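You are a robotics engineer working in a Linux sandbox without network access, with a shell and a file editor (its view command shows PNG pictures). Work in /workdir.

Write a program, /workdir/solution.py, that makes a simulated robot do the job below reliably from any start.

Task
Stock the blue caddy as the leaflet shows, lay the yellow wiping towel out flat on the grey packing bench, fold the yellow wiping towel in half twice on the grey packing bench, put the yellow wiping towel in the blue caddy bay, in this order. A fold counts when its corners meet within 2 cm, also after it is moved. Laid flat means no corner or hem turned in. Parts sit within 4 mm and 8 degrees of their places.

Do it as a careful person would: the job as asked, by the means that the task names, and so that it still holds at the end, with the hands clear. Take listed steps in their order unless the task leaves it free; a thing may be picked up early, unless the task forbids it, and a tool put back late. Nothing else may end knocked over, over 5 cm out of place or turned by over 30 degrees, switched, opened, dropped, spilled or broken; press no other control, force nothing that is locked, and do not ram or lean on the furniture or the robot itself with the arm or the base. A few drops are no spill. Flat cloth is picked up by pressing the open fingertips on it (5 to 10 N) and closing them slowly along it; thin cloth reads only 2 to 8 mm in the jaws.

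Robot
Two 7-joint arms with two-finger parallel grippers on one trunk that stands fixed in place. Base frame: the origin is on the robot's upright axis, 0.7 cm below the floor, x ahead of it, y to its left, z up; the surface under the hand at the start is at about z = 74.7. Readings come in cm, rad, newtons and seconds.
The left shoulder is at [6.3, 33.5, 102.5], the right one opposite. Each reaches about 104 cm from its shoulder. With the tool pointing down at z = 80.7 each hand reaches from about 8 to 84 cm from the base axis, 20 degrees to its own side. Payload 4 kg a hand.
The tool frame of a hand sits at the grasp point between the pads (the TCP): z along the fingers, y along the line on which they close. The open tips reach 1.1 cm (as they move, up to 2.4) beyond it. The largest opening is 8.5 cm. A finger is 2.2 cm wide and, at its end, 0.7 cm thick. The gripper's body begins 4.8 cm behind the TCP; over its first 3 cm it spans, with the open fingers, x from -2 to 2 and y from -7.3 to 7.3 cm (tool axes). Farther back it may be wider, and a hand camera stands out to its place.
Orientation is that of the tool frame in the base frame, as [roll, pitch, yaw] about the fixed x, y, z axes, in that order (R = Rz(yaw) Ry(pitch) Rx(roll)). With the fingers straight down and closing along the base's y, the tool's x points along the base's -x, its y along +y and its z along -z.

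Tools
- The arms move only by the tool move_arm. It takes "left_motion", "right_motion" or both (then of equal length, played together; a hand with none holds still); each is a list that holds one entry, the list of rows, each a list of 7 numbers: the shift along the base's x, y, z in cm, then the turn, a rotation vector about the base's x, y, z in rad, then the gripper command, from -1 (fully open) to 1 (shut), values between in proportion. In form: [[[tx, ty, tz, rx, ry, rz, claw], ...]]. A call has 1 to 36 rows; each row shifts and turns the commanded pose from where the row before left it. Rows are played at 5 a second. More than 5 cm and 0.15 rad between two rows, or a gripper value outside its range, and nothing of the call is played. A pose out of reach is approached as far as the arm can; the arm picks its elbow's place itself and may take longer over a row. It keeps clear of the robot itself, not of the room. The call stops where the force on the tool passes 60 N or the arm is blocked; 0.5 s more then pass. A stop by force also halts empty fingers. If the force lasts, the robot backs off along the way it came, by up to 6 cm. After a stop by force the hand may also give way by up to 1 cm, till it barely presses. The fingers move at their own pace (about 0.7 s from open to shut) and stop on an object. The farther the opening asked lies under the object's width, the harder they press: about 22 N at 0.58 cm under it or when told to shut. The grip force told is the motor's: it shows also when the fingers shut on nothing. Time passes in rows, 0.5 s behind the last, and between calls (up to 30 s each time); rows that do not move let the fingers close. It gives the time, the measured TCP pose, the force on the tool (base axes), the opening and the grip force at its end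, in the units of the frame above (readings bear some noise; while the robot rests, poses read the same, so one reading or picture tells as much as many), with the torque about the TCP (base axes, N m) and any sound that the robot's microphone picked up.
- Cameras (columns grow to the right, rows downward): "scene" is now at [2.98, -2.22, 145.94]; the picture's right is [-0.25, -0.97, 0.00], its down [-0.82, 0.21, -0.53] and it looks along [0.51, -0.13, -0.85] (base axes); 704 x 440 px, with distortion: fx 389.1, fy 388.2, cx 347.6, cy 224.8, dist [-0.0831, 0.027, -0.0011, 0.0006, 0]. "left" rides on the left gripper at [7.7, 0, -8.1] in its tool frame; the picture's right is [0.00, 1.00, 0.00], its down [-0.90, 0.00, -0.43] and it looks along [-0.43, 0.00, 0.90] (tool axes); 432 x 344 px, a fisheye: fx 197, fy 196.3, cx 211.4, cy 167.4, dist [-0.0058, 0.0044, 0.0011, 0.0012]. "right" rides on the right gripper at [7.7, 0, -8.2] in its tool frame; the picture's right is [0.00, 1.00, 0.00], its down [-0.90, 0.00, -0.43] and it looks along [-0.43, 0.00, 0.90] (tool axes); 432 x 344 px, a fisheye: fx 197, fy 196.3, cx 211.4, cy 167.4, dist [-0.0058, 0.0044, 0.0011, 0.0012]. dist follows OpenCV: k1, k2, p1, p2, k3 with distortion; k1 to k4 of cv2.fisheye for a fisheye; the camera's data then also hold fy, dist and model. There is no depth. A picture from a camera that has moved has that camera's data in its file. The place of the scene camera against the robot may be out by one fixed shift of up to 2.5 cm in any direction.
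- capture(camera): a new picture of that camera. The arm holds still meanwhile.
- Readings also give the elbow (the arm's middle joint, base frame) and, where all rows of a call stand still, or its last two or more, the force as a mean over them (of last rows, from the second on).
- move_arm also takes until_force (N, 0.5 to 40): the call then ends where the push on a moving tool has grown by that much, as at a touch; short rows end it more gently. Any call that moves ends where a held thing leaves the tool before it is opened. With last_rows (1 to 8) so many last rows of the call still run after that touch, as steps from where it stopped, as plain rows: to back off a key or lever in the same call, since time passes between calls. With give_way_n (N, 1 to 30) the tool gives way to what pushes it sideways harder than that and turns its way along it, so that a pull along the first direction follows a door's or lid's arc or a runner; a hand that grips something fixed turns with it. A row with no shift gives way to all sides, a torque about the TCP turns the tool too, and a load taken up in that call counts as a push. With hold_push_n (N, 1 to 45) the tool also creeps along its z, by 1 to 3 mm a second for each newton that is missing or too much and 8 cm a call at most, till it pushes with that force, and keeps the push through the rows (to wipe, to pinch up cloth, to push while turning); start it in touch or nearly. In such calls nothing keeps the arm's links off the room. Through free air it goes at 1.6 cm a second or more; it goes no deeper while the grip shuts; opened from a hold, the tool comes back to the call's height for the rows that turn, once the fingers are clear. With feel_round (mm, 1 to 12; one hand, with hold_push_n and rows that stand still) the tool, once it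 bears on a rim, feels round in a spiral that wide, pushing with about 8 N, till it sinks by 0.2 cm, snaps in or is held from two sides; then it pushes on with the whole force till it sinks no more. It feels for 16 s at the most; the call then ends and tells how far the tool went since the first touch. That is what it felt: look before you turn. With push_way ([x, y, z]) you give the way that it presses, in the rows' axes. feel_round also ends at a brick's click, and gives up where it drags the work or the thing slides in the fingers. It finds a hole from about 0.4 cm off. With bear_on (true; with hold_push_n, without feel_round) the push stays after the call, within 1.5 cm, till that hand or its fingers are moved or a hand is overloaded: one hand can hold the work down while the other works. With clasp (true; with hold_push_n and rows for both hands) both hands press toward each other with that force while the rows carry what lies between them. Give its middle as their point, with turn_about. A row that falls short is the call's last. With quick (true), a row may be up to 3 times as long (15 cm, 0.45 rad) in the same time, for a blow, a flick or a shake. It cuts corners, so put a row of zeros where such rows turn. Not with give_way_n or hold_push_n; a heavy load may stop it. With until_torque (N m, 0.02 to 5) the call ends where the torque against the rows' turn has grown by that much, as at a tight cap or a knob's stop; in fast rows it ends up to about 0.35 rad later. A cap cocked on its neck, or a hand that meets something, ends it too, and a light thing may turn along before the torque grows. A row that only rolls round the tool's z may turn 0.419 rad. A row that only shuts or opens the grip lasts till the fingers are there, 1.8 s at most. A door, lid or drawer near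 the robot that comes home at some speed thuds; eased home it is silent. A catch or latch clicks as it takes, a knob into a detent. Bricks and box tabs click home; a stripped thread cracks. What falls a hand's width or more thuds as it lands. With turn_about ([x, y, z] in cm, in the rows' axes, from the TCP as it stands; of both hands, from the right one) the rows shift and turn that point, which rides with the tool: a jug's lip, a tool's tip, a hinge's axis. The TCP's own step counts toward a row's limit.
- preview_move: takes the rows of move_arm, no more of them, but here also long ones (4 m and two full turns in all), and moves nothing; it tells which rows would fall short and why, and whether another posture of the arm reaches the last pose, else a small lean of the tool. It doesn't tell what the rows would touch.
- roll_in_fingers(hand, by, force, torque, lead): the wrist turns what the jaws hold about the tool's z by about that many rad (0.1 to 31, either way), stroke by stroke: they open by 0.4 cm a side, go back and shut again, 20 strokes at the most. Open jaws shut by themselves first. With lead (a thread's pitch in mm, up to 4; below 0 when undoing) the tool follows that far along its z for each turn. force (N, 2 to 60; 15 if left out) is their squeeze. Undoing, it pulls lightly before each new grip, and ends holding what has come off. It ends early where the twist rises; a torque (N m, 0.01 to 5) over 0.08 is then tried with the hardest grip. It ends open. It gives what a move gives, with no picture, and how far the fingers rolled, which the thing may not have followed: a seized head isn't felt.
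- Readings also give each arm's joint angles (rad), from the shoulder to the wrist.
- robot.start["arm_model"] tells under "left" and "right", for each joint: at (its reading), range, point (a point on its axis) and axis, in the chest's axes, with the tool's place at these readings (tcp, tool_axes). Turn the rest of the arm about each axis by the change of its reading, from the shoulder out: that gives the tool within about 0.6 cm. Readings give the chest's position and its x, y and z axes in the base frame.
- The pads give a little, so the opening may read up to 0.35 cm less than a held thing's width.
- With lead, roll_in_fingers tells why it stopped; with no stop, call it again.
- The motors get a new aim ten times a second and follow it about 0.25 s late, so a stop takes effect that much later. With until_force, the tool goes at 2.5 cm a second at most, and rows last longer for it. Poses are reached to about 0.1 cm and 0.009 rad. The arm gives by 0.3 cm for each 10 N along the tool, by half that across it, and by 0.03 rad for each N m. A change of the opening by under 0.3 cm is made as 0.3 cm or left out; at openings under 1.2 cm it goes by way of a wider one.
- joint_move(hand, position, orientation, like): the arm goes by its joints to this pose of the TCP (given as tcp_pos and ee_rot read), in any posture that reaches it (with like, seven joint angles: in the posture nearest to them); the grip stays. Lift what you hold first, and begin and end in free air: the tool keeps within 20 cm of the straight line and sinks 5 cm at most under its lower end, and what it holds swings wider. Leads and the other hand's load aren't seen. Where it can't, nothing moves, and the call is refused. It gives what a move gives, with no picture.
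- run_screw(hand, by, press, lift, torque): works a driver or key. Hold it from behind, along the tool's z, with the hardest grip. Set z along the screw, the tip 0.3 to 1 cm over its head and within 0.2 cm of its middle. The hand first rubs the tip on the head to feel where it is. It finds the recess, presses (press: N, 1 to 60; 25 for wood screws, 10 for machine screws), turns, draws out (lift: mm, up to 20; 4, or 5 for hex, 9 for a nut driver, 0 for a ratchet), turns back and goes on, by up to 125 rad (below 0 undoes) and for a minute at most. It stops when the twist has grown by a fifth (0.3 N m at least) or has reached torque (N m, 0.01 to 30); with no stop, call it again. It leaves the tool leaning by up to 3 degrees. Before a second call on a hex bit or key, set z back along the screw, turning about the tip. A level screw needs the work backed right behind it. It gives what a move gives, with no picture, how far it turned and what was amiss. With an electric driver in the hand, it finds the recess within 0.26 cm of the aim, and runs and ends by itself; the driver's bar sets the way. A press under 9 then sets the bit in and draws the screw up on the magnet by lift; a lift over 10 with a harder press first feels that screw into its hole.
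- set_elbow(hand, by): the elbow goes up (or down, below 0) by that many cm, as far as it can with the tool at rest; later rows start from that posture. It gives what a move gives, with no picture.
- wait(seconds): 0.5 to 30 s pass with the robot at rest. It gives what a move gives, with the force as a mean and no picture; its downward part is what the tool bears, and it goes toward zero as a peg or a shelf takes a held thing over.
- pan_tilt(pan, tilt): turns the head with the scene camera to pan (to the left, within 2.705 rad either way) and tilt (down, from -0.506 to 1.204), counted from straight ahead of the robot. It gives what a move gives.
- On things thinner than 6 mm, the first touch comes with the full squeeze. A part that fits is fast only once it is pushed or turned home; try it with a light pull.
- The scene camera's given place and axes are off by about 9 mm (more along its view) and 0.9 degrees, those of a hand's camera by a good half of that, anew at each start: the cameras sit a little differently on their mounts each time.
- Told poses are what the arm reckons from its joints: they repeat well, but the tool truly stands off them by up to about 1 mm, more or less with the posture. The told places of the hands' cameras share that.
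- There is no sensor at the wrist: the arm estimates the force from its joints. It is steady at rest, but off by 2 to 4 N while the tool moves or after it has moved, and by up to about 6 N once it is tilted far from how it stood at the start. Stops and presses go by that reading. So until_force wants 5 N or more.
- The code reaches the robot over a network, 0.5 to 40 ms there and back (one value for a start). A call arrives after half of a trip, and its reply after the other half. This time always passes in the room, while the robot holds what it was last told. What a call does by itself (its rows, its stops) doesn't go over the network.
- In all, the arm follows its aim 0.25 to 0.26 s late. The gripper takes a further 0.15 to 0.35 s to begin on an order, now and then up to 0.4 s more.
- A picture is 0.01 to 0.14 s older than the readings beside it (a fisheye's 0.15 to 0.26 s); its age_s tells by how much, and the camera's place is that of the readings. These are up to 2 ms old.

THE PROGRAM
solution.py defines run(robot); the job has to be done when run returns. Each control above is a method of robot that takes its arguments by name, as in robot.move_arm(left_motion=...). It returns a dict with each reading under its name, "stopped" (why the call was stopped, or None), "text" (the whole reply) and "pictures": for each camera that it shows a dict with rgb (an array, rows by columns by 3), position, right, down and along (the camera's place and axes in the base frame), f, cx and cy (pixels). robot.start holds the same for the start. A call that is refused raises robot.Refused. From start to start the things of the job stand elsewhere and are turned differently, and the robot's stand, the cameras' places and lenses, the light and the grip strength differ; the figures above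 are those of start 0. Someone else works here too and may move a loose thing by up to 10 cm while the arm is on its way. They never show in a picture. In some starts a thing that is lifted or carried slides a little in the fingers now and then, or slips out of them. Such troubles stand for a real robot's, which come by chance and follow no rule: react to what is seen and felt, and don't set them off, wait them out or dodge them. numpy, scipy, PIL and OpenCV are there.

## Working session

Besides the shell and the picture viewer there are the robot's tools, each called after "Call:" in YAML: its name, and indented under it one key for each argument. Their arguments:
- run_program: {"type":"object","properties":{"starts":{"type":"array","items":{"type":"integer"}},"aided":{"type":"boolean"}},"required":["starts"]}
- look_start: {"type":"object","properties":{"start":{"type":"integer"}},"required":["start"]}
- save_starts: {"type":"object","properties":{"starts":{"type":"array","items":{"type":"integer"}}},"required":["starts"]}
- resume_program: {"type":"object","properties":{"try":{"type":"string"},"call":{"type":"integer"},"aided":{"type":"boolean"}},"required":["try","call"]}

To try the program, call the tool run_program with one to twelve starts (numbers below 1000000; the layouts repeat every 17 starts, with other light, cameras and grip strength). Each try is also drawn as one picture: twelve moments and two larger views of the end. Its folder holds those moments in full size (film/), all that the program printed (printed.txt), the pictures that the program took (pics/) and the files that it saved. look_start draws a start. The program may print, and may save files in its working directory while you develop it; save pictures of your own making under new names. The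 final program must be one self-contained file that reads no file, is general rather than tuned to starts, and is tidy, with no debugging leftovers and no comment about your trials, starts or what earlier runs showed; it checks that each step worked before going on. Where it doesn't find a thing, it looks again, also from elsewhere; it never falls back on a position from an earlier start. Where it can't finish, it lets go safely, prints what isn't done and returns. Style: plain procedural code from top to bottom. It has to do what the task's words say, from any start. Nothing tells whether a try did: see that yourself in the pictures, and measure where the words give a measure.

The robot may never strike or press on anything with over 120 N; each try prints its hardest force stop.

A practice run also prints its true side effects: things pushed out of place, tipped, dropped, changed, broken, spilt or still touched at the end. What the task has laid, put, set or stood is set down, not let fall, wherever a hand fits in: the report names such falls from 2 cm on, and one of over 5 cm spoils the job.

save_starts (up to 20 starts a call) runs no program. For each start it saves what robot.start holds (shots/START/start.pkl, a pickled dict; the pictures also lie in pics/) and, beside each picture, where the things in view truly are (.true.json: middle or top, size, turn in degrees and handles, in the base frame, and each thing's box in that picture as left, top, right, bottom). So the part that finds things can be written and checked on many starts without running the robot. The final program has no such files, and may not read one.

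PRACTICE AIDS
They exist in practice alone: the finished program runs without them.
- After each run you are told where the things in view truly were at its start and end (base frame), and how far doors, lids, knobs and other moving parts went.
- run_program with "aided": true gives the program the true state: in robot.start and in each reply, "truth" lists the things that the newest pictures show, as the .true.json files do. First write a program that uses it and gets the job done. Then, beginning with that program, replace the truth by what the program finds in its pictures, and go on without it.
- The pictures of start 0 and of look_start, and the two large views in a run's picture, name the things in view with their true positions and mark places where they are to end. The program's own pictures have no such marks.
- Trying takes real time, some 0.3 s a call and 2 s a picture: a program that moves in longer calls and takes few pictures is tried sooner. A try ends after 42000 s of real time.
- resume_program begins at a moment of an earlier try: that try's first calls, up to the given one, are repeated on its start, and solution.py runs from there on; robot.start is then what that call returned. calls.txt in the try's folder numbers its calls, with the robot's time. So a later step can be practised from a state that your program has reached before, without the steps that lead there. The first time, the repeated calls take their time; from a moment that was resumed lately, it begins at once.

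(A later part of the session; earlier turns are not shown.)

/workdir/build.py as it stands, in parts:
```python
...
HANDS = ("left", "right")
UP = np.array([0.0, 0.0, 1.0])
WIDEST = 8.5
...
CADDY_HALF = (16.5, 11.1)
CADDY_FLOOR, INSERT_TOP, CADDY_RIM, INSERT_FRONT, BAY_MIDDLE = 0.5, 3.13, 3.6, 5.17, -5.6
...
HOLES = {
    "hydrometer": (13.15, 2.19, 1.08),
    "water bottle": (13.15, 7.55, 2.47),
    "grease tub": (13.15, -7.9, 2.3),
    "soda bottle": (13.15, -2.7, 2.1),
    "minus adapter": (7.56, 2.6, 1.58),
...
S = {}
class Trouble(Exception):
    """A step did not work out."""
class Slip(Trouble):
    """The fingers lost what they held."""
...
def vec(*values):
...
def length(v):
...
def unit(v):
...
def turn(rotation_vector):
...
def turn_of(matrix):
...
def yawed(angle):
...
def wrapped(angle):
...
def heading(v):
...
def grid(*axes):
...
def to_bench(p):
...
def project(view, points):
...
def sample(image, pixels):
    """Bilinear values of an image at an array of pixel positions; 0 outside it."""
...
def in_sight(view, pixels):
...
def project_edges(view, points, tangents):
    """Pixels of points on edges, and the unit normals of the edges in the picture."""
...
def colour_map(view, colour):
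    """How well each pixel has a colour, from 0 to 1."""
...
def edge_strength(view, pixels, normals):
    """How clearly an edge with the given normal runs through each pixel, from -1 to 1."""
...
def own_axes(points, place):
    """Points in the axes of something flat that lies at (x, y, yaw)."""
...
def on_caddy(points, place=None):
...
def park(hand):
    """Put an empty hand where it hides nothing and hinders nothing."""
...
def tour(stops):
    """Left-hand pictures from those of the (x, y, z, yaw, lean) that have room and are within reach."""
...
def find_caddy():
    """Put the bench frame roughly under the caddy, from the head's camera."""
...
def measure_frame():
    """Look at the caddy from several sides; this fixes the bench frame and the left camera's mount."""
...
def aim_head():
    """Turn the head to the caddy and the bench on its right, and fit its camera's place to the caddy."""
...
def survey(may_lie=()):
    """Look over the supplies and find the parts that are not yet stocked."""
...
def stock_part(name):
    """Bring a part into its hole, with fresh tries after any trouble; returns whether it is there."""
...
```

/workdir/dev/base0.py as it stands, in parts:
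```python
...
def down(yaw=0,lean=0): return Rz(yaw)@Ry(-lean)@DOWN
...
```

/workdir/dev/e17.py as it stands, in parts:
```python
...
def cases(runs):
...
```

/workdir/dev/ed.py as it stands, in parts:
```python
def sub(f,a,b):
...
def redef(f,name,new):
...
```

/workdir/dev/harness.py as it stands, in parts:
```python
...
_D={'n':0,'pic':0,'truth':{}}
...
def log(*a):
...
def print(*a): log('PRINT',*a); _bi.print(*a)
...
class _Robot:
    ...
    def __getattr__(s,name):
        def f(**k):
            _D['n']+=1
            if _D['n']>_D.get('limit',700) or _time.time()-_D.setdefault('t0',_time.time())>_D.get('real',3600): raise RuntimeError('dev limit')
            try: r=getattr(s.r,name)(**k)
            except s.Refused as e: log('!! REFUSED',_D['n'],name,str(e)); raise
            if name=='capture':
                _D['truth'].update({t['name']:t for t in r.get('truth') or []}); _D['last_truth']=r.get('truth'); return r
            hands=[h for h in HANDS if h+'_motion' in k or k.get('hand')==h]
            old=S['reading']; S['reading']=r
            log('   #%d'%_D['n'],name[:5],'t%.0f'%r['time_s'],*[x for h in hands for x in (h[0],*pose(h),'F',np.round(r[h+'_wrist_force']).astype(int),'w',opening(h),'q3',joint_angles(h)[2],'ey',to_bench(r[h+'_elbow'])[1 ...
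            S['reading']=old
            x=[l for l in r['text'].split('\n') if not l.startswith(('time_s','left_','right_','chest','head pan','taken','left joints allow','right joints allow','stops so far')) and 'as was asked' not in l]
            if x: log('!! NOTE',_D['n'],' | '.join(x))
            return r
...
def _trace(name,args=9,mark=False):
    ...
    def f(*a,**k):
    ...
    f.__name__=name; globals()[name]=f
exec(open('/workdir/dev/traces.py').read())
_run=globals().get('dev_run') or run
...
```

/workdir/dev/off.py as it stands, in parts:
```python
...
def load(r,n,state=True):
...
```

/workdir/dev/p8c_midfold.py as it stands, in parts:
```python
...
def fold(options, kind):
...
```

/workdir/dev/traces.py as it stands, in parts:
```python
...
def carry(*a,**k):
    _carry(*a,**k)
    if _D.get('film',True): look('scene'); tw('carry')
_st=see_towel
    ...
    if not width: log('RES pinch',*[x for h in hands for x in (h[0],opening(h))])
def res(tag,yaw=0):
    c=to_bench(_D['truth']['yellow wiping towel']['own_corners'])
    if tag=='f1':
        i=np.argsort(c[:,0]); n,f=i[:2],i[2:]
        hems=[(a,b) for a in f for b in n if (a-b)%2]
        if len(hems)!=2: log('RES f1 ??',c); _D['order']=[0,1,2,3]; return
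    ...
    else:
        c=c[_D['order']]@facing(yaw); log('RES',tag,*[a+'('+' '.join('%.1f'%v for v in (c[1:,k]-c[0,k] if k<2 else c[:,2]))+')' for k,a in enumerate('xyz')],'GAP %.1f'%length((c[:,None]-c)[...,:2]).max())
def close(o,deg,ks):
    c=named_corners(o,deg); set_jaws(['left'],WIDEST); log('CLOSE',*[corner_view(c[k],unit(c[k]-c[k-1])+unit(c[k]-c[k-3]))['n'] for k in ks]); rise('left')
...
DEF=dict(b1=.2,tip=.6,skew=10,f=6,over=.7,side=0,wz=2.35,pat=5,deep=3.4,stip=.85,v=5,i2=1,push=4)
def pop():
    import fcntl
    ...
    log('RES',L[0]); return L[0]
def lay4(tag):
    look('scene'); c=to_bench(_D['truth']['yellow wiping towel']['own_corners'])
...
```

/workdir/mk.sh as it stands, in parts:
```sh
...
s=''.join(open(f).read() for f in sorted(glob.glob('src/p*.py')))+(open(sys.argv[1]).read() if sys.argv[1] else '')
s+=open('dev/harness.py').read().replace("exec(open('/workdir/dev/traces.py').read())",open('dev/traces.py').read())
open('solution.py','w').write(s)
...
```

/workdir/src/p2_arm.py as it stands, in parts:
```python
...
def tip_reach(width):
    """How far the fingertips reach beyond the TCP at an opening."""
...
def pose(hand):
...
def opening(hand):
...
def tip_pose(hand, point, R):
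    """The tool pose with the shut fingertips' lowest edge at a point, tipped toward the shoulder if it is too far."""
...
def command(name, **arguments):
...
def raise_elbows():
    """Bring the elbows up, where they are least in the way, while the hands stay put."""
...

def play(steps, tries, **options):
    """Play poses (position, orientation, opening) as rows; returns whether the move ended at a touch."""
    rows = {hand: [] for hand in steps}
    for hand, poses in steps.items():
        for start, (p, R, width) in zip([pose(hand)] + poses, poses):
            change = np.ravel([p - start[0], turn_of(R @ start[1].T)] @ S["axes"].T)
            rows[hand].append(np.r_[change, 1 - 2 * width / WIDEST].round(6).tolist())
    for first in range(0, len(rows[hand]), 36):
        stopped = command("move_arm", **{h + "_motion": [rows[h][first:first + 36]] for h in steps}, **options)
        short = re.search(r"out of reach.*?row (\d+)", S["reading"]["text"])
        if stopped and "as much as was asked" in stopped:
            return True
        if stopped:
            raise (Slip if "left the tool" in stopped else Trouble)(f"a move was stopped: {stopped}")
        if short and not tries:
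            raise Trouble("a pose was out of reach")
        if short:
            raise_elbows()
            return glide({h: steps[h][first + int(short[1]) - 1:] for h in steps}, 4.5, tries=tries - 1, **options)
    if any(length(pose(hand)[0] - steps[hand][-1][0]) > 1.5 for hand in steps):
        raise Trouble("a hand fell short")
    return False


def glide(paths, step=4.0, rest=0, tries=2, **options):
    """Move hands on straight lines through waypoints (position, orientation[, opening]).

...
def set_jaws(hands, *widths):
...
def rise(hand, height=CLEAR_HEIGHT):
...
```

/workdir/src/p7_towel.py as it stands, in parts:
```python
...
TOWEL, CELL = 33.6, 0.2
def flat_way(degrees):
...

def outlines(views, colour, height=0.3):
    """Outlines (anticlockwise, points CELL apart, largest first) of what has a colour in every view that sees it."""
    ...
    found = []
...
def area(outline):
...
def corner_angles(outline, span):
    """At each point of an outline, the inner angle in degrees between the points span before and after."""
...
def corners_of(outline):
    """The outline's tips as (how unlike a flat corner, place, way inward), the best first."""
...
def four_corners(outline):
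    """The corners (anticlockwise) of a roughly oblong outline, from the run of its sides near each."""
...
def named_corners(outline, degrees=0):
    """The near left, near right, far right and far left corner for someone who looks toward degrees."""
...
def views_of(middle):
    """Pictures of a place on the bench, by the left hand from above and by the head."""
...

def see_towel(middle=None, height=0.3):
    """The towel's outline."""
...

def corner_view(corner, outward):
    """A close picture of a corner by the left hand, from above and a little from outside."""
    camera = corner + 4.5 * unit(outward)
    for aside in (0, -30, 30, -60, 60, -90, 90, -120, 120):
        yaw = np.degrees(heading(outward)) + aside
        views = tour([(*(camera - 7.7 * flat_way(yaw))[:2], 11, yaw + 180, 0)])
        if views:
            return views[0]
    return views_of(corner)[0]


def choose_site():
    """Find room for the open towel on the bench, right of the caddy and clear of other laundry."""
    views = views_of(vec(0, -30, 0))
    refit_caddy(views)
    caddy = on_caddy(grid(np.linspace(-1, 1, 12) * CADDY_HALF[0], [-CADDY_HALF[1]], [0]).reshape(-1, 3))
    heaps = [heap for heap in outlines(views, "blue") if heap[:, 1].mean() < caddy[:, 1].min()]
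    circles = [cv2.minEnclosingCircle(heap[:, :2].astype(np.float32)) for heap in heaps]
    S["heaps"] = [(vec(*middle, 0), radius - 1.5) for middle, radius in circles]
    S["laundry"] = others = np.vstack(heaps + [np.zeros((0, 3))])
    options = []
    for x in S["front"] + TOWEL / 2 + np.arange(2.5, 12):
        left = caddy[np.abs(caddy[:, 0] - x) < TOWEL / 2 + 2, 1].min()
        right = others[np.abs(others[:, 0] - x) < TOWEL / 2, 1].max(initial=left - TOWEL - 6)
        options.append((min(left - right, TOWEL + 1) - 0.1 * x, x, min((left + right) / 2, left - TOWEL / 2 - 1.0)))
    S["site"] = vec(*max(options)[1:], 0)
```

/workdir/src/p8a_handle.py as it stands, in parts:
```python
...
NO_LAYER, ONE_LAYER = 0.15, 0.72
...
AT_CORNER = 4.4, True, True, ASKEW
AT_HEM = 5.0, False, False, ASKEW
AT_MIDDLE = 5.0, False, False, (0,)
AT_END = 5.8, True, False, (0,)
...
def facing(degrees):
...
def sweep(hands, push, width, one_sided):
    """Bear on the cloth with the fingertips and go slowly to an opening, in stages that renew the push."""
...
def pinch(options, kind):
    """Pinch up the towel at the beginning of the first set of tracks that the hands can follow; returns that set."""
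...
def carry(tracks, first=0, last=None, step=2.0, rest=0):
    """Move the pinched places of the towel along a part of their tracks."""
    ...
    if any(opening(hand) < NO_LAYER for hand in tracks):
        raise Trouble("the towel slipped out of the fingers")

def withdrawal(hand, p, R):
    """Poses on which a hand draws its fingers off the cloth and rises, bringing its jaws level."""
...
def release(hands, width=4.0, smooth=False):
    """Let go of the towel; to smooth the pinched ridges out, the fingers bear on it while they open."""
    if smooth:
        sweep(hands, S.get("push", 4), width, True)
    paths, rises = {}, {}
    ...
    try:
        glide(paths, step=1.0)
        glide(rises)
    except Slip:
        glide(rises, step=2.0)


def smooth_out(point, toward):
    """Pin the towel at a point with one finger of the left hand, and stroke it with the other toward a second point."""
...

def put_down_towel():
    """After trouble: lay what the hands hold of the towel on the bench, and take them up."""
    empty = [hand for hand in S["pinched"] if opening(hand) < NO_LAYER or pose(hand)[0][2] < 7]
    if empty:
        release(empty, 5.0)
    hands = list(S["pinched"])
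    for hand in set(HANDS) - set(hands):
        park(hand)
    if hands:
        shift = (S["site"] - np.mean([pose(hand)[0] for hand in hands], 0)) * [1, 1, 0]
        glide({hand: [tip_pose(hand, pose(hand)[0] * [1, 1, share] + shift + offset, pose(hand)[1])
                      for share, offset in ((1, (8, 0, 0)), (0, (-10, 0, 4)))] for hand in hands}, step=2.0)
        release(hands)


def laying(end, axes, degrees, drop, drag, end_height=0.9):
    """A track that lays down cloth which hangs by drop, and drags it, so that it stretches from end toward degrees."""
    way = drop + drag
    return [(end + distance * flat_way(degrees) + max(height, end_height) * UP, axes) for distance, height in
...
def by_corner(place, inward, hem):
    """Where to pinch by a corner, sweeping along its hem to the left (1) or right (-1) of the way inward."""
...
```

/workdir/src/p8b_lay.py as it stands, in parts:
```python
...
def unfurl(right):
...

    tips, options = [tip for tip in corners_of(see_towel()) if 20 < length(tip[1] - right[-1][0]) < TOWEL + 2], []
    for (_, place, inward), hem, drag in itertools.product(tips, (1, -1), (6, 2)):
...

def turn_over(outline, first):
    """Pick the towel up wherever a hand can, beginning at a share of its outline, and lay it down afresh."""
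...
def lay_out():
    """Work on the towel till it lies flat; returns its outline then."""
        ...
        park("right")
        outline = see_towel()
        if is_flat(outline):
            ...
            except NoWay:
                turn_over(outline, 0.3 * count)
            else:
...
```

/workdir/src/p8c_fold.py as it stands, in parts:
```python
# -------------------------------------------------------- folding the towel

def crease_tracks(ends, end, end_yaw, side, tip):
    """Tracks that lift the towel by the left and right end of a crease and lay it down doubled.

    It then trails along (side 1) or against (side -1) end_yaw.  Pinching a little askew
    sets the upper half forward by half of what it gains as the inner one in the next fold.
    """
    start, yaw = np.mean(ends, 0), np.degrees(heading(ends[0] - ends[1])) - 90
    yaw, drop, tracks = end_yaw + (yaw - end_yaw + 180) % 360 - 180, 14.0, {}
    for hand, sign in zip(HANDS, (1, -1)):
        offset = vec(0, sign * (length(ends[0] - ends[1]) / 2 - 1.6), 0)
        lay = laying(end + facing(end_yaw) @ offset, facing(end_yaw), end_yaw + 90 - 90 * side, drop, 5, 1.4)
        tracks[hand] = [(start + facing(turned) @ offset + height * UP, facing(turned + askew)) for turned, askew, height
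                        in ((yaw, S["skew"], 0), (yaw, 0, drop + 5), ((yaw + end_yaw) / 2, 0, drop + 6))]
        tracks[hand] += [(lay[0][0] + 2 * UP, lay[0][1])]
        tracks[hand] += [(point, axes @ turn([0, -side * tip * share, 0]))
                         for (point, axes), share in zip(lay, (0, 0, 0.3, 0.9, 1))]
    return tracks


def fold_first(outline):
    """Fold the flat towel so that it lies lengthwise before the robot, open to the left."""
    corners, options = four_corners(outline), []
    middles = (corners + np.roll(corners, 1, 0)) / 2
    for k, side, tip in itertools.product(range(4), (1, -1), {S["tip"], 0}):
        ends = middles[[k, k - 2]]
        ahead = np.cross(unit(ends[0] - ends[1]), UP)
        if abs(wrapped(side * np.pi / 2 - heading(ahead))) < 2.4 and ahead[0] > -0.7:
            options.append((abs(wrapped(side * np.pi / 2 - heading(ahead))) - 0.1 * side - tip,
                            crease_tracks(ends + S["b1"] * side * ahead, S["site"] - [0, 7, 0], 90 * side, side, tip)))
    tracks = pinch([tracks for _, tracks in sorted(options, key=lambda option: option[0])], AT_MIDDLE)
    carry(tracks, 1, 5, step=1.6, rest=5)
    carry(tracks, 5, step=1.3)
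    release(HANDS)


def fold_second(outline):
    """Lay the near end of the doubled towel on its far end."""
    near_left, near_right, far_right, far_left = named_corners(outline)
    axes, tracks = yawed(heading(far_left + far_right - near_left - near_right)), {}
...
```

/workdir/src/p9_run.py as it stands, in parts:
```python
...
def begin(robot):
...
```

View /workdir/v/a.png

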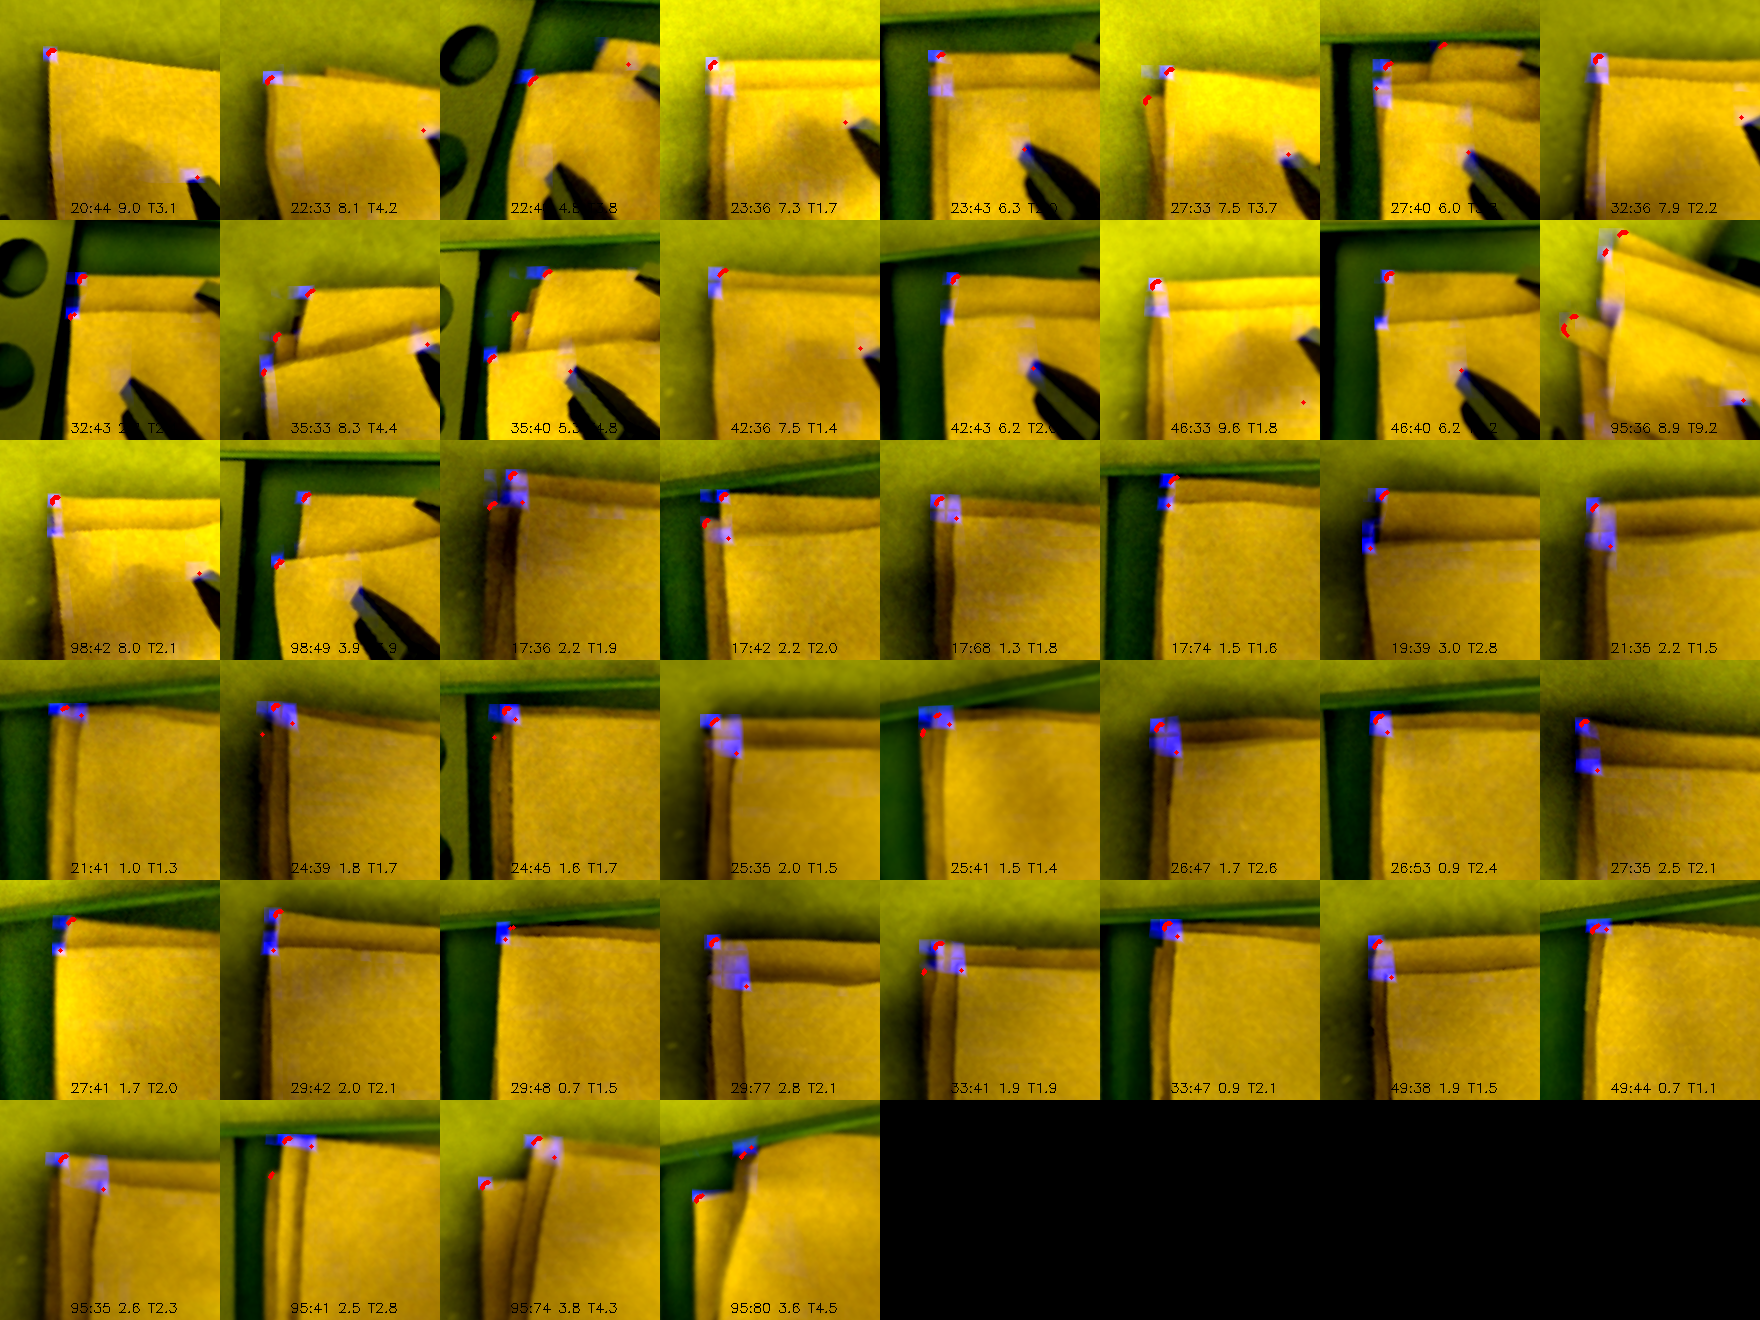

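```bash
cd /workdir && for d in runs/055*; do echo -n "${d#*start}: "; grep -E '^RES (\[|st|ir|f2|noiron)' $d/log.txt | head -7 | python3 -c "
import sys,re
o=[]
for l in sys.stdin:
    m=re.search(r'x\((\S+) (\S+) (\S+)\).*z\(\S+ \S+ \S+ (\S+)\)',l)
    o.append('%s %.1f(z%s)'%(l.split()[1],float(m[2])-float(m[3]),m[4]) if m else l[4:].split(')')[0].strip())
print(*o)"; done; grep -A14 'RES f2' runs/057*/log.txt | cut -c1-150 | tail -13;  grep -B11 'RES ir' runs/057*/log.txt | cut -c1-150 | tail -12
```

```text
17: [dict(tip=0.6,skew=0,i2=1,stip=0.85,push=4,v=7 f2 1.1(z2.6) ir 1.1(z2.7) st 1.9(z3.0) ir 1.9(z3.0) ir 1.9(z3.0) f2 1.0(z2.2)
18: [dict(tip=0.6,skew=10,i2=0,stip=0.85,push=6,v=7
19: [dict(tip=0,skew=0,i2=1,stip=0.85,push=6,v=4 f2 5.2(z2.8) ir 2.7(z2.9) st 2.6(z3.1)
21: [dict(tip=0.6,skew=10,i2=0,stip=0.85,push=6,v=4 f2 1.3(z3.3) st 1.7(z3.6) ir 1.2(z2.8) ir 0.1(z3.4)
24: [dict(tip=0,skew=10,i2=1,stip=0.4,push=6,v=7 f2 0.5(z2.6) ir 0.3(z2.6) st 1.8(z3.0) ir 0.9(z3.0) ir 0.3(z3.1)
25: [dict(tip=0,skew=10,i2=0,stip=0.85,push=4,v=7 f2 1.0(z2.8) st 2.0(z3.2) ir 1.4(z3.2) ir 0.3(z3.2)
26: [dict(tip=0.6,skew=0,i2=0,stip=0.4,push=6,v=4 f2 0.7(z3.2) st 1.9(z3.4) ir 1.0(z3.5) ir 0.5(z3.5)
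27: [dict(tip=0,skew=0,i2=0,stip=0.4,push=4,v=7 f2 -1.9(z0.9) st -3.2(z1.9) ir -2.1(z1.7) ir -1.3(z1.7)
29: [dict(tip=0.6,skew=10,i2=1,stip=0.4,push=4,v=4 f2 1.8(z2.3) ir 1.8(z2.3) st 1.7(z2.8) ir 1.4(z2.8) ir 0.4(z2.9) f2 1.0(z2.8)
33: [dict(tip=0,skew=10,i2=0,stip=0.85,push=4,v=4 f2 1.1(z2.5) st 2.6(z3.0) ir 1.0(z2.9) ir 0.4(z2.9)
49: [dict(tip=0.6,skew=0,i2=0,stip=0.4,push=6,v=7 f2 1.5(z2.2) st 1.8(z2.7) ir 1.4(z2.7) ir 0.1(z2.6)
95: [dict(tip=0,skew=0,i2=0,stip=0.4,push=4,v=4 f2 0.9(z2.1) st 1.7(z2.5) ir 1.0(z2.5) ir 0.1(z2.1) f2 0.7(z2.0) ir 0.7(z2.1)
#215 move_ t500 l [-5.95 9.9 29.94] R(-210,-0,-0) F [ 0 -1 0] w 1.31 q3 0.07 ey 7.73 
#216 move_ t505 l [ 7.25 -24.54 16.43] R(-82,0,0) F [1 0 0] w 1.37 q3 0.43 ey -13.59 
#217 move_ t507 l [ 3.37 -24.96 6.8 ] R(-82,0,0) F [2 0 0] w 1.37 q3 0.43 ey -16.05 
#218 move_ t511 l [ 3.49 -25.06 3.97] R(-82,0,0) F [-1 -1 3] w 1.31 q3 0.42 ey -16.68 {until_force:6}
#219 move_ t514 l [ 4.16 -25.01 3.8 ] R(-82,0,0) F [-2 -3 5] w 3.04 q3 0.42 ey -16.49 {hold_push_n:5}
#220 move_ t516 l [ 5.12 -24.81 3.48] R(-82,0,-0) F [ 0 -2 3] w 4.71 q3 0.42 ey -16.32 {hold_push_n:5}
#221 move_ t519 l [ 6.1 -24.72 3.11] R(-82,-0,-0) F [-1 -1 4] w 6.37 q3 0.42 ey -16.33 {hold_push_n:5}
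#222 move_ t526 l [ 6.84 -24.57 2.66] R(-82,0,0) F [ 0 -1 2] w 8.11 q3 0.41 ey -16.14 {hold_push_n:5}
#223 move_ t527 l [ 6.83 -24.57 2.67] R(-82,0,0) F [ 0 -1 2] w 8.11 q3 0.41 ey -16.15 
#224 move_ t530 l [ 6.8 -24.59 6.08] R(-82,0,0) F [1 0 0] w 8.00 q3 0.43 ey -15.63 
#225 move_ t531 l [ 6.81 -24.52 19.45] R(-82,0,0) F [0 0 0] w 8.00 q3 0.46 ey -13.28 
#226 pic 17 scene
RES ir x(-0.2 0.4 -1.3) y(0.8 0.9 0.2) z(0.4 1.0 1.8 2.2) GAP 1.8
#228 move_ t534 l [ 10.73 -23.86 16.3 ] R(-84,0,-0) F [ 1 0 -1] w 1.31 q3 0.44 ey -13.18 
#229 move_ t536 l [ 6.69 -24.31 6.89] R(-84,0,-0) F [0 0 0] w 1.31 q3 0.42 ey -15.32 
#230 move_ t540 l [ 6.75 -24.29 3.98] R(-84,0,0) F [0 1 3] w 1.31 q3 0.41 ey -15.74 {until_force:6}
#231 move_ t543 l [ 7.52 -24.34 3.81] R(-84,-0,0) F [-2 0 4] w 3.12 q3 0.41 ey -15.86 {hold_push_n:5}
#232 move_ t546 l [ 8.46 -24.12 3.63] R(-84,0,0) F [ 0 -2 4] w 4.64 q3 0.41 ey -15.47 {hold_push_n:5}
#233 move_ t550 l [ 9.16 -24.02 3.25] R(-84,-0,-0) F [-2 -2 5] w 6.37 q3 0.41 ey -15.39 {hold_push_n:5}
#234 move_ t552 l [ 10.15 -23.81 2.78] R(-84,-0,0) F [-2 -2 3] w 8.07 q3 0.41 ey -15.21 {hold_push_n:5}
#235 move_ t553 l [ 10.16 -23.81 2.78] R(-84,-0,0) F [-2 -2 3] w 8.07 q3 0.41 ey -15.21 
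#236 move_ t556 l [ 10.2 -23.77 6.19] R(-84,-0,0) F [1 0 0] w 8.00 q3 0.41 ey -14.69 
#237 move_ t557 l [ 10.18 -23.79 19.32] R(-84,0,-0) F [ 0 0 -1] w 7.96 q3 0.43 ey -12.56 
#238 pic 18 scene
RES ir x(-0.2 0.5 -0.8) y(0.8 0.9 0.1) z(0.4 1.0 1.7 2.3) GAP 1.5
```

```bash
cd /workdir && cp -r src dev/src_057 && python3 - <<'E'
exec(open('/workdir/dev/ed.py').read())
print(open('/workdir/dev/ed.py').read())
E
```

```text
def sub(f,a,b):
    f='/workdir/'+f; s=open(f).read(); assert s.count(a)==1,(f,a,s.count(a)); open(f,'w').write(s.replace(a,b))
def redef(f,name,new):
    import re
    f='/workdir/'+f; s=open(f).read(); m=re.search(r'^def %s\(.*?\n(?=\n\n|\n*\Z)'%name,s,re.S|re.M); assert m,name
    open(f,'w').write(s[:m.start()]+new.lstrip('\n')+s[m.end()+(0 if new else 2):])
```

```bash
cd /workdir && python3 - <<'E'
exec(open('/workdir/dev/ed.py').read())
redef('src/p2_arm.py','play','''
def play(steps, tries, **options):
    """Play poses (position, orientation, opening) as rows; returns whether the move ended at a touch."""
    rows = {hand: [] for hand in steps}
    for hand, poses in steps.items():
        for start, (p, R, width) in zip([pose(hand)] + poses, poses):
            change = np.ravel([p - start[0], turn_of(R @ start[1].T)] @ S["axes"].T)
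            rows[hand].append(np.r_[change, 1 - 2 * width / WIDEST].round(6).tolist())
    for first in range(0, len(rows[hand]), 36):
        stopped = command("move_arm", **{h + "_motion": [rows[h][first:first + 36]] for h in steps}, **options)
        if stopped and "as much as was asked" in stopped:
            return True
        if stopped and "left the tool" not in stopped:
            raise Trouble(f"a move was stopped: {stopped}")
        if stopped and (S["hold"] is not None or set(steps) & set(S["pinched"])):
            raise Slip("the fingers lost their hold")
        ended = re.search(r"(?:stopped in|out of reach).*?row (\\d+)", S["reading"]["text"])
        if ended and not tries:
            raise Trouble("a pose was out of reach")
        if ended:
            raise_elbows()
            return glide({h: steps[h][first + int(ended[1]) - 1:] for h in steps}, 4.5, tries=tries - 1, **options)
    if any(length(pose(hand)[0] - steps[hand][-1][0]) > 1.5 for hand in steps):
        raise Trouble("a hand fell short")
    return False
''')
redef('src/p7_towel.py','see_towel','''
def see_towel(middle):
    """The outline of the towel, which is expected round a place and as high as that."""
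    for offset in ((0, 0, 0), (0, 18, 0), (15, 0, 0)):
        found = outlines(views_of(middle + offset), "towel", max(middle[2], 0.3))
        if found:
            S["towel"] = found[0]
            return found[0]
    raise Trouble("the towel is not to be seen")
''')
sub('src/p7_towel.py','def outlines(views, colour, height=0.3):','def outlines(views, colour, height):')
sub('src/p7_towel.py','outlines(views, "blue")','outlines(views, "blue", 0.3)')
redef('src/p7_towel.py','corner_view','''
def corner_view(corner, outward):
    """A close picture of a corner by the left hand, from above and a little from outside."""
    camera = corner + 3.0 * unit(outward)
    set_jaws(["left"], WIDEST)
    for aside in (0, -30, 30, -60, 60, -90, 90, -120, 120):
        yaw = np.degrees(heading(outward)) + aside
        views = tour([(*(camera - 7.7 * flat_way(yaw))[:2], 11, yaw + 180, 0)])
        if views:
            rise("left")
            return views[0]
    return views_of(corner)[0]


def layer_corners(view, corner, axes):
    """The layers' corners that show near the folded towel's open corner, from which its hems run along two axes.

    They are the tips of its outline, and the innermost place from which two edges run like hems.
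    """
    cell, hems = 0.05, []
    plane = corner + grid(*[np.arange(-3, 8, cell)] * 2) @ axes
    pixels = project(view, plane)
    hidden = ~in_sight(view, pixels)
    cloth = ((sample(colour_map(view, "towel"), pixels) > 0.5) | hidden).astype(np.uint8)
    for k, axis in enumerate(axes):
        edge = edge_strength(view, *project_edges(view, plane, axis)) * ~hidden * cv2.dilate(cloth, np.ones((7, 7)))
        edge = cv2.dilate(cv2.blur(np.moveaxis(edge, k, 0), (1, 9)), np.ones((1, 5)))
        hems.append(np.moveaxis(cv2.blur(edge, (1, 50), anchor=(0, 0)), 0, k))
    merit = np.minimum(np.minimum(*hems), 0.4) + 0.02 * plane @ axes.sum(0)
    cells = np.vstack(cv2.findContours(cloth, cv2.RETR_EXTERNAL, cv2.CHAIN_APPROX_NONE)[0] or [[[(0, 0)]]])[:, 0]
    outline = plane[cells[:, 1], cells[:, 0]]
    tips = (corner_angles(outline, 0.5 * CELL / cell) < 135) & (length(outline - corner) < 5)
    tips &= (cells.min(1) > 0) & ~hidden[cells[:, 1], cells[:, 0]]
    return np.vstack([outline[tips], plane.reshape(-1, 3)[merit.argmax()] - 0.25 * axes.sum(0)])


def corner_gap(outline, degrees):
    """How far apart the corners of the folded towel are; they lie far left for someone who looks toward degrees."""
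    near, _, right, corner = named_corners(outline, degrees) + 0.6 * UP
    axes = unit([near - corner, right - corner])
    corners = layer_corners(corner_view(corner, -axes.sum(0)), corner, axes)
    return length(corners[:, None] - corners).max()
''')
sub('src/p8a_handle.py','sweep(hands, S.get("push", 4), width, True)','sweep(hands, 4.5, width, True)')
sub('src/p8a_handle.py','''    try:
        glide(paths, step=1.0)
        glide(rises)
    except Slip:
        glide(rises, step=2.0)
''','''    glide(paths, step=1.0)
    glide(rises)
''')
sub('src/p8a_handle.py','raise Trouble("the towel slipped out of the fingers")','raise Slip("the towel slipped out of the fingers")')
redef('src/p8a_handle.py','put_down_towel','''
def put_down_towel():
    """After trouble: lay what the hands hold of the towel on the bench, and take them up."""
    with contextlib.suppress(Trouble):
        low = [hand for hand in S["pinched"] if opening(hand) < NO_LAYER or pose(hand)[0][2] < 7]
        if low:
            release(low, 5.0)
        for hand in HANDS:
            if hand not in S["pinched"]:
                park(hand)
    hands = list(S["pinched"])
    if hands:
        shift = (S["site"] - np.mean([pose(hand)[0] for hand in hands], 0)) * [1, 1, 0]
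        with contextlib.suppress(Trouble):
            glide({hand: [tip_pose(hand, pose(hand)[0] * [1, 1, share] + shift + offset, pose(hand)[1])
                          for share, offset in ((1, (8, 0, 0)), (0, (-10, 0, 4)))] for hand in hands}, step=2.0)
        release(hands)
''')
f='src/p8b_lay.py'
sub(f,'corners_of(see_towel())','corners_of(see_towel(S["site"]))')
sub(f,'outline = see_towel()','outline = see_towel(S["site"])')
redef(f,'turn_over','''
def turn_over(starts, kind):
    """Pick the towel up at the first of some places that a hand can reach, and lay it down afresh."""
    options = [{hand: [(point + height * UP, axes) for height in (0, 30)] + [(S["site"] + 36 * UP, axes)]
                + laying(S["site"] - [11, 0, 0], axes, 10, 28, 0, 3.0)}
               for (point, axes), hand in itertools.product(starts, HANDS)]
    tracks = pinch(options, kind)
    carry(tracks, 1)
    release(list(tracks))


def edge_places(outline, first):
    """Places to pinch all round an outline, beginning at a share of it."""
    places = []
    for share in first + 0.382 * np.arange(12):
        before, edge, after = outline[(int(share * len(outline)) + np.array([-10, 0, 10])) % len(outline)] * [1, 1, 0]
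        axes = yawed(heading(after - before))
        places.append((edge + 2 * axes[:, 1], axes))
    return places
''')
sub(f,'turn_over(outline, 0.3 * count)','turn_over(edge_places(outline, 0.3 * count), AT_HEM)')
open('/workdir/src/p8c_fold.py','w').write('''# -------------------------------------------------------- folding the towel

GREATEST_GAP, GOOD_GAP = 2.0, 1.4
FOLDED_HEIGHT = 1.4


def crease_tracks(ends, end, side, tip):
    """Tracks that lift the towel by the left and right end of a crease and lay it down doubled, open to the left.

    On the way it turns to the left (side 1) or right (-1).  Pinching a little askew sets the upper
    half forward by half of what it gains as the inner one in the next fold.
    """
    start, yaw, end_yaw = np.mean(ends, 0), np.degrees(heading(ends[0] - ends[1])) - 90, 90 * side
    yaw, drop, tracks = end_yaw + (yaw - end_yaw + 180) % 360 - 180, 14.0, {}
    for hand, sign in zip(HANDS, (1, -1)):
        offset = vec(0, sign * (length(ends[0] - ends[1]) / 2 - 1.6), 0)
        lay = laying(end + facing(end_yaw) @ offset, facing(end_yaw), 90, drop, 5, 1.4)
        lift = (yaw, 10, 0), (yaw, 0, drop + 5), ((yaw + end_yaw) / 2, 0, drop + 6)
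        tracks[hand] = [(start + facing(turned) @ offset + height * UP, facing(turned + askew))
                        for turned, askew, height in lift]
        tracks[hand] += [(lay[0][0] + 2 * UP, lay[0][1])]
        tracks[hand] += [(point, axes @ turn([0, -side * tip * share, 0]))
                         for (point, axes), share in zip(lay, (0, 0, 0.3, 0.9, 1))]
    return tracks


def fold_first(outline):
    """Fold the flat towel so that it lies lengthwise before the robot."""
    corners, options = four_corners(outline) * [1, 1, 0], []
    middles = (corners + np.roll(corners, 1, 0)) / 2
    for k, side, tip in itertools.product(range(4), (1, -1), (0.6, 0.3, 0.0)):
        ends = middles[[k, k - 2]]
        ahead = np.cross(unit(ends[0] - ends[1]), UP)
        turning = abs(wrapped(side * np.pi / 2 - heading(ahead)))
        if turning < 2.4 and ahead[0] > -0.7:
            tracks = crease_tracks(ends + 0.2 * side * ahead, S["site"] - [0, 7, 0], side, tip)
            options.append((turning - 0.1 * side - tip, tracks))
    tracks = pinch([tracks for _, tracks in sorted(options, key=lambda option: option[0])], AT_MIDDLE)
    carry(tracks, 1, 5, step=1.6, rest=5)
    carry(tracks, 5, step=1.3)
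    release(HANDS)


def fold_second(outline):
    """Lay the near end of the doubled towel on its far end, and wipe down the hem that this turns back."""
    near_left, near_right, far_right, far_left = named_corners(outline) * [1, 1, 0]
    axes, tracks = yawed(heading(far_left + far_right - near_left - near_right)), {}
    for hand, near, far, inset in (("left", near_left, far_left, -2.3), ("right", near_right, far_right, 2.3)):
        start, end = near + axes @ vec(6.0, inset, 0), far + axes @ vec(-6.1, inset, 0)
        tracks[hand] = [(start + share * (end - start) + height * UP, axes)
                        for share, height in ((0, 0), (0.12, 5), (0.45, 9.5), (0.75, 7), (1, 2.5), (1.35, 2.5))]
    carry(pinch([tracks], AT_END), 1, -1, step=1.3)
    wipe({hand: track[-2] for hand, track in tracks.items()},
         [(0, 2.5, 2), (-1, 2.7, 4)] + [(-3.5, 3.2, 7)] * 4 + [(4.5, 3.0, 7)])


def stow(outline):
    """Draw the folded towel by its last crease over the caddy's rim; hung up, its layers would shift.

    It follows the hand like a trailer, turning about a place near its other end.
    """
    left, right = named_corners(outline)[:2] * [1, 1, 0]
    axes, trailer = yawed(heading(right - left) + np.pi / 2), 12.0
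    point = (left + right) / 2 + 3.4 * axes[:, 0]
    pivot, lined_up = point + trailer * axes[:, 0], on_caddy([BAY_MIDDLE, -CADDY_HALF[1] - 21, 0])
    first, last = heading(axes[:, 0]), S["caddy"][2] - np.pi / 2
    towing = heading(pivot - lined_up + 3 * axes[:, 0])
    track = [(point, axes)]
    for about, yaws in ((pivot, (first, towing)), (lined_up, np.linspace(towing, last, 5))):
        track += [(about - trailer * yawed(yaw)[:, 0] + 2.2 * UP, yawed(yaw)) for yaw in yaws]
    over_rim = (-16, 6.5, 0.6), (-11, 7, 0.7), (-5, 6.5, 0.8), (1, 4.5, 1), (7.2, 2.8, 1), (6.8, 2.6, 0)
    options = [{"left": track + [(on_caddy([BAY_MIDDLE, y, z]), yawed(last) @ turn([0, tip * share, 0]))
                                 for y, z, share in over_rim]} for tip in (0.6, 0.3, 0.0)]
    carry(pinch(options, AT_END), 1, step=1.4)
    release(["left"], 3.4)


def is_folded(outline, times):
    """Whether an outline is that of the towel folded in half once, lengthwise, or twice."""
    corners = named_corners(outline)
    sides, due = length(corners - np.roll(corners, 1, 0)), TOWEL / vec(times, 2, times, 2)
    return np.abs(sides - due).max() < 2.0 and abs(area(outline) / due[0] / due[1] - 0.98) < 0.11


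def in_bay(outline):
    x, y, _ = own_axes(outline, S["caddy"]).T
    return max(x.max() - INSERT_FRONT, -x.min() - CADDY_HALF[0], np.abs(y).max() - CADDY_HALF[1]) < 0.3


def neaten(outline, degrees):
    """Stroke rucks out of the folded towel's top layer while its corners are apart; returns how far they then are."""
    near_left, _, far_right, far_left = named_corners(outline, degrees) * [1, 1, 0]
    along, across = unit(far_left - near_left), unit(far_right - far_left)
    gap = corner_gap(outline, degrees)
    for _ in range(2):
        if gap > GOOD_GAP:
            for pin in (near_left + 2.2 * along + 4 * across, far_left - 11.5 * along + 3.2 * across):
                with contextlib.suppress(NoWay):
                    smooth_out(pin, far_left + 2 * across)
            gap = corner_gap(outline, degrees)
    return gap


def attempt(step, outline, fits):
    """Do a step with the towel; after trouble it is tried again while the towel's outline still fits it."""
    for _ in range(4):
        try:
            step(outline)
            break
        except Trouble as trouble:
            print(f"towel: {trouble}; looking again")
            put_down_towel()
            outline = see_towel(outline.mean(0))
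            if not fits(outline):
                break
    park("right")


def fold_and_stow(outline, strict):
    """Fold the flat towel and put it in the bay; returns what is amiss, if anything, and where its corners are."""
    attempt(fold_first, outline, is_flat)
    outline = see_towel(S["site"] + 0.6 * UP)
    if not is_folded(outline, 1):
        return "its first fold is not even", outline, 0
    attempt(fold_second, outline, lambda seen: is_folded(seen, 1))
    outline = see_towel(S["site"] + [TOWEL / 4, 0, FOLDED_HEIGHT])
    if not is_folded(outline, 2) or neaten(outline, 0) > GREATEST_GAP and strict:
        return "its second fold is not even", outline, 0
    attempt(stow, outline, lambda seen: is_folded(seen, 2) and not in_bay(seen))
    outline = see_towel(on_caddy([BAY_MIDDLE, 0, CADDY_FLOOR + FOLDED_HEIGHT]))
    if not in_bay(outline):
        return "it does not lie in the bay", outline, -90
    if not is_folded(outline, 2) or neaten(outline, -90) > GREATEST_GAP:
        return "its corners do not meet in the bay", outline, -90
    return None, outline, -90


def unfold(outline, degrees):
    """Hang the folded towel up by its top corner, far left for someone who looks toward degrees, and lay it down."""
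    near, _, right, corner = named_corners(outline, degrees) * [1, 1, 0]
    inward = unit(near - corner) + unit(right - corner)
    starts = [by_corner(corner + depth * inward, inward, hem) for depth in (0.8, 1.8) for hem in (-1, 1)]
    turn_over(starts + edge_places(outline, 0), AT_CORNER)


def do_towel():
    """Lay the towel out, fold it and stow it, beginning anew if the result is not good."""
    for tries_left in (3, 2, 1, 0):
        amiss, outline, degrees = fold_and_stow(lay_out(), strict=tries_left > 0)
        if not amiss:
            return
        if not tries_left:
            raise Trouble(f"the towel is not in order: {amiss}")
        print(f"towel: {amiss}; beginning anew")
        attempt(lambda seen: unfold(seen, degrees), outline, lambda seen: is_folded(seen, 2))


''')
redef('src/p8a_handle.py','wipe','''
def wipe(ends, stroke):
    """Let go at the ends of tracks and stroke on from there; the rear finger goes by (ahead, height, opening)."""
    paths = {hand: [] for hand in ends}
    for hand, (end, axes) in ends.items():
        grip = S["pinched"].pop(hand)
        for ahead, height, width in stroke:
            p, R = tip_pose(hand, (end + (ahead + width / 2) * axes[:, 0]) * [1, 1, 0] + height * UP, axes @ grip)
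            p += width / 2 * (R @ grip[0] - axes[:, 0]) + (tip_reach(0) - tip_reach(width)) * R[:, 2]
            paths[hand].append((p + 0.75 * abs(R[2, 1]) * UP, R, width))
    glide(paths, step=0.8, rest=1)
    glide({hand: withdrawal(hand, *pose(hand)) for hand in ends})
''')
s=open('/workdir/src/p9_run.py').read()
open('/workdir/src/p9_run.py','w').write(s+'''def find_bearings():
    """Fix the bench frame and the cameras' mounts; this is begun anew if the caddy is moved meanwhile."""
    find_caddy()
    park("right")
    for _ in range(3):
        if measure_frame():
            park("left")
            if aim_head():
                return
        rise("left")
    raise Trouble("the caddy cannot be measured")


def stock_caddy():
    survey()
    for name in HOLES:
        if not stock_part(name):
            raise Trouble(f"the {name} could not be brought into its hole")


def run(robot):
    begin(robot)
    try:
        find_bearings()
        stock_caddy()
        choose_site()
        do_towel()
        print("The caddy is stocked, and the towel lies folded in its bay.")
    except Trouble as trouble:
        undone = [f"stocking the {name}" for name in HOLES if name not in S["stocked"]]
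        print(f"Stopped, as {trouble}.  Not done: {', '.join(undone + ['folding and stowing the towel'])}.")
    with contextlib.suppress(Trouble):
        if S["stand"] is not None:
            put_down_towel()
''')
E
grep -n "np.zeros(4)\]" src/p7_towel.py; grep -h -A1 "TW see" runs/055*/log.txt | grep QUAD | awk '$2>480 && $2<640' | python3 -c "
import sys,re,numpy as np
for l in sys.stdin:
    Q=np.array([[float(x) for x in m.split()] for m in re.findall(r'\(([^)]*)\)',l)]); s=np.sort(np.linalg.norm(Q-np.roll(Q,1,0),axis=1))
    if s[2]>30 and s[0]>14: print(l.split()[1][:3],s.round(1),end='; ')"
```

```text
53:    box = np.c_[cv2.boxPoints(cv2.minAreaRect(outline[:, :2].astype(np.float32))), np.zeros(4)]
558 [16.2 16.5 34.1 34.2]; 578 [16.6 23.2 31.9 33.1]; 566 [16.4 16.7 34.8 34.9]; 564 [16.5 16.9 34.3 34.7]; 574 [29.4 30.1 31.3 32.2]; 533 [23.1 23.5 43.6 48.1]; 523 [22.4 22.9 42.5 47. ]; 536 [23.  24.  41.6 46.5]; 504 [22.7 23.1 41.4 44.8]; 559 [16.4 16.5 34.1 34.7]; 528 [15.8 16.5 31.8 33.8]; 554 [28.6 29.  30.1 31.4]; 559 [16.6 16.8 33.7 33.8]; 560 [16.4 16.8 34.1 34.3]; 570 [23.9 30.3 30.6 31.1]; 503 [21.8 22.4 42.7 46.5]; 571 [22.  26.1 31.  31.9]; 558 [16.5 16.5 33.9 34. ]; 551 [15.5 16.  34.1 34.8]; 548 [16.1 16.4 33.6 34. ]; 561 [16.2 16.8 34.2 34.5]; 592 [25.  25.3 37.1 37.8]; 547 [15.7 16.  34.1 34.1]; 597 [27.  29.7 30.9 33.2]; 558 [16.5 16.7 34.1 34.3]; 634 [26.4 28.8 30.8 32.3]; 560 [16.3 16.8 34.  34.3]; 549 [15.3 15.9 33.7 34.3]; 569 [24.9 28.2 31.4 32.6]; 563 [16.5 16.9 33.9 34.4]; 
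```

```bash
cd /workdir && python3 - <<'E'
exec(open('/workdir/dev/ed.py').read())
sub('src/p7_towel.py','named_corners(outline, degrees) + 0.6 * UP','named_corners(outline, degrees) + (outline[0, 2] + 0.6) * UP')
s=open('src/p8c_fold.py').read().replace('(outline) * [1, 1, 0]','(outline)').replace('[:2] * [1, 1, 0]','[:2]').replace('degrees) * [1, 1, 0]','degrees)'); open('src/p8c_fold.py','w').write(s)
s=open('dev/traces.py').read()
a=s.index('def close('); b=s.index('def pop(')
s=s[:a]+'''_isf=is_folded
def is_folded(o,times):
    r=_isf(o,times)
    if times==1 and r: res('f1')
    if not r: log('RES notfolded',times)
    return r
_cg=corner_gap
def corner_gap(o,deg):
    r=_cg(o,deg); log('CLOSE',_D['pic'])
    if 'order' in _D and 'yellow wiping towel' in _D['truth']: res('%s%d est%.1f'%('B' if deg else 'b',_D['pic'],r),deg)
    else: log('RES est%.1f'%r)
    return r
for _n in ('unfold','do_towel'): _trace(_n,0,True)
'''+s[b:s.index('def lay4')]
s=s.replace("def res(tag,yaw=0):\n","def res(tag,yaw=0):\n    if 'yellow wiping towel' not in _D['truth']: return\n").replace("_D.get('film',True)","_D.get('film')")
s=s.replace("for v in (c[1:,k]-c[0,k] if k<2 else c[:,2])","for v in (c[1:,k]-c[0,k] if k<2 else c[3:,2])")
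open('dev/traces.py','w').write(s)
sub('dev/harness.py',"_D.get('limit',700)","_D.get('limit',1150)"); sub('dev/harness.py',"_D.get('real',3600)","_D.get('real',7800)")
E
cat dev/e9.py; cat > dev/e18.py <<'E'
# estimated against true corner gap on CLOSE views
__name__='x'; exec(open('/workdir/dev/e17.py').read())
for d,n,bay,Q in cases(sys.argv[1:]):
    v=load(d,n); pts=layer_corners(v,Q[3]+(2.0+.5*bay)*UP,unit([Q[0]-Q[3],Q[2]-Q[3]]))
    c=to_bench(v['truth']['yellow wiping towel']['own_corners'])[:,:2]
    print(d[9:]+':%d %.1f/%.1f'%(n,length(pts[:,None]-pts).max(),length(c[:,None]-c).max()),end='  ')
E
python3 dev/e18.py 054 055
```

```text
exec(open('dev/e13.py').read().split('for a in')[0])
def poly(c):
    p=np.c_[np.array(c+c[:1],float),np.zeros(len(c)+1)]; al=np.r_[0,np.cumsum(length(np.diff(p,axis=0)))]
    return np.transpose([np.interp(np.arange(0,al[-1],CELL),al,k) for k in p.T])
def rect(a,b,c,d): return poly([(a,c),(b,c),(b,d),(a,d)])
for st in map(int,sys.argv[1:]):
    staged(st); S.update(tip=.6,b1=.2,skew=10,f=6,over=.9,side=.3,wz=2.5,pat=5,deep=3.4,stip=1)
    r=[attempt(fold_first,rect(-17.5,16,-45.8,-12.3)),attempt(fold_second,rect(-17.7,15.9,-38,-21.5)),attempt(stow,rect(0,16.5,-38,-21.5))]
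    print(st,*[x.split()[2].split('/')[0] if 'opt' in x else 'NONE' for x in r],end='; ',flush=True)
20:44 0.6/3.1  22:33 3.6/4.2  22:40 0.5/3.8  23:36 3.1/1.7  23:43 1.8/2.0  27:33 2.5/3.7  27:40 4.2/3.8  32:36 1.1/2.2  32:43 2.2/2.4  35:33 7.0/4.4  35:40 5.0/4.8  42:36 1.3/1.4  42:43 2.1/2.0  46:33 9.5/1.8  46:40 2.5/3.2  95:36 9.9/9.2  98:42 1.7/2.1  98:49 3.9/3.9  17:36 2.2/1.9  17:42 2.1/2.0  17:68 1.1/1.8  17:74 1.4/1.6  19:39 2.9/2.8  21:35 2.1/1.5  21:41 0.9/1.3  24:39 1.8/1.7  24:45 1.6/1.7  25:35 1.8/1.5  25:41 1.4/1.4  26:47 1.5/2.6  26:53 0.8/2.4  27:35 2.4/2.1  27:41 1.6/2.0  29:42 1.9/2.1  29:48 0.7/1.5  29:77 2.6/2.1  33:41 1.8/1.9  33:47 0.7/2.1  49:38 1.8/1.5  49:44 0.6/1.1  95:35 2.5/2.3  95:41 2.5/2.8  95:74 3.8/4.3  95:80 3.6/4.5  
```

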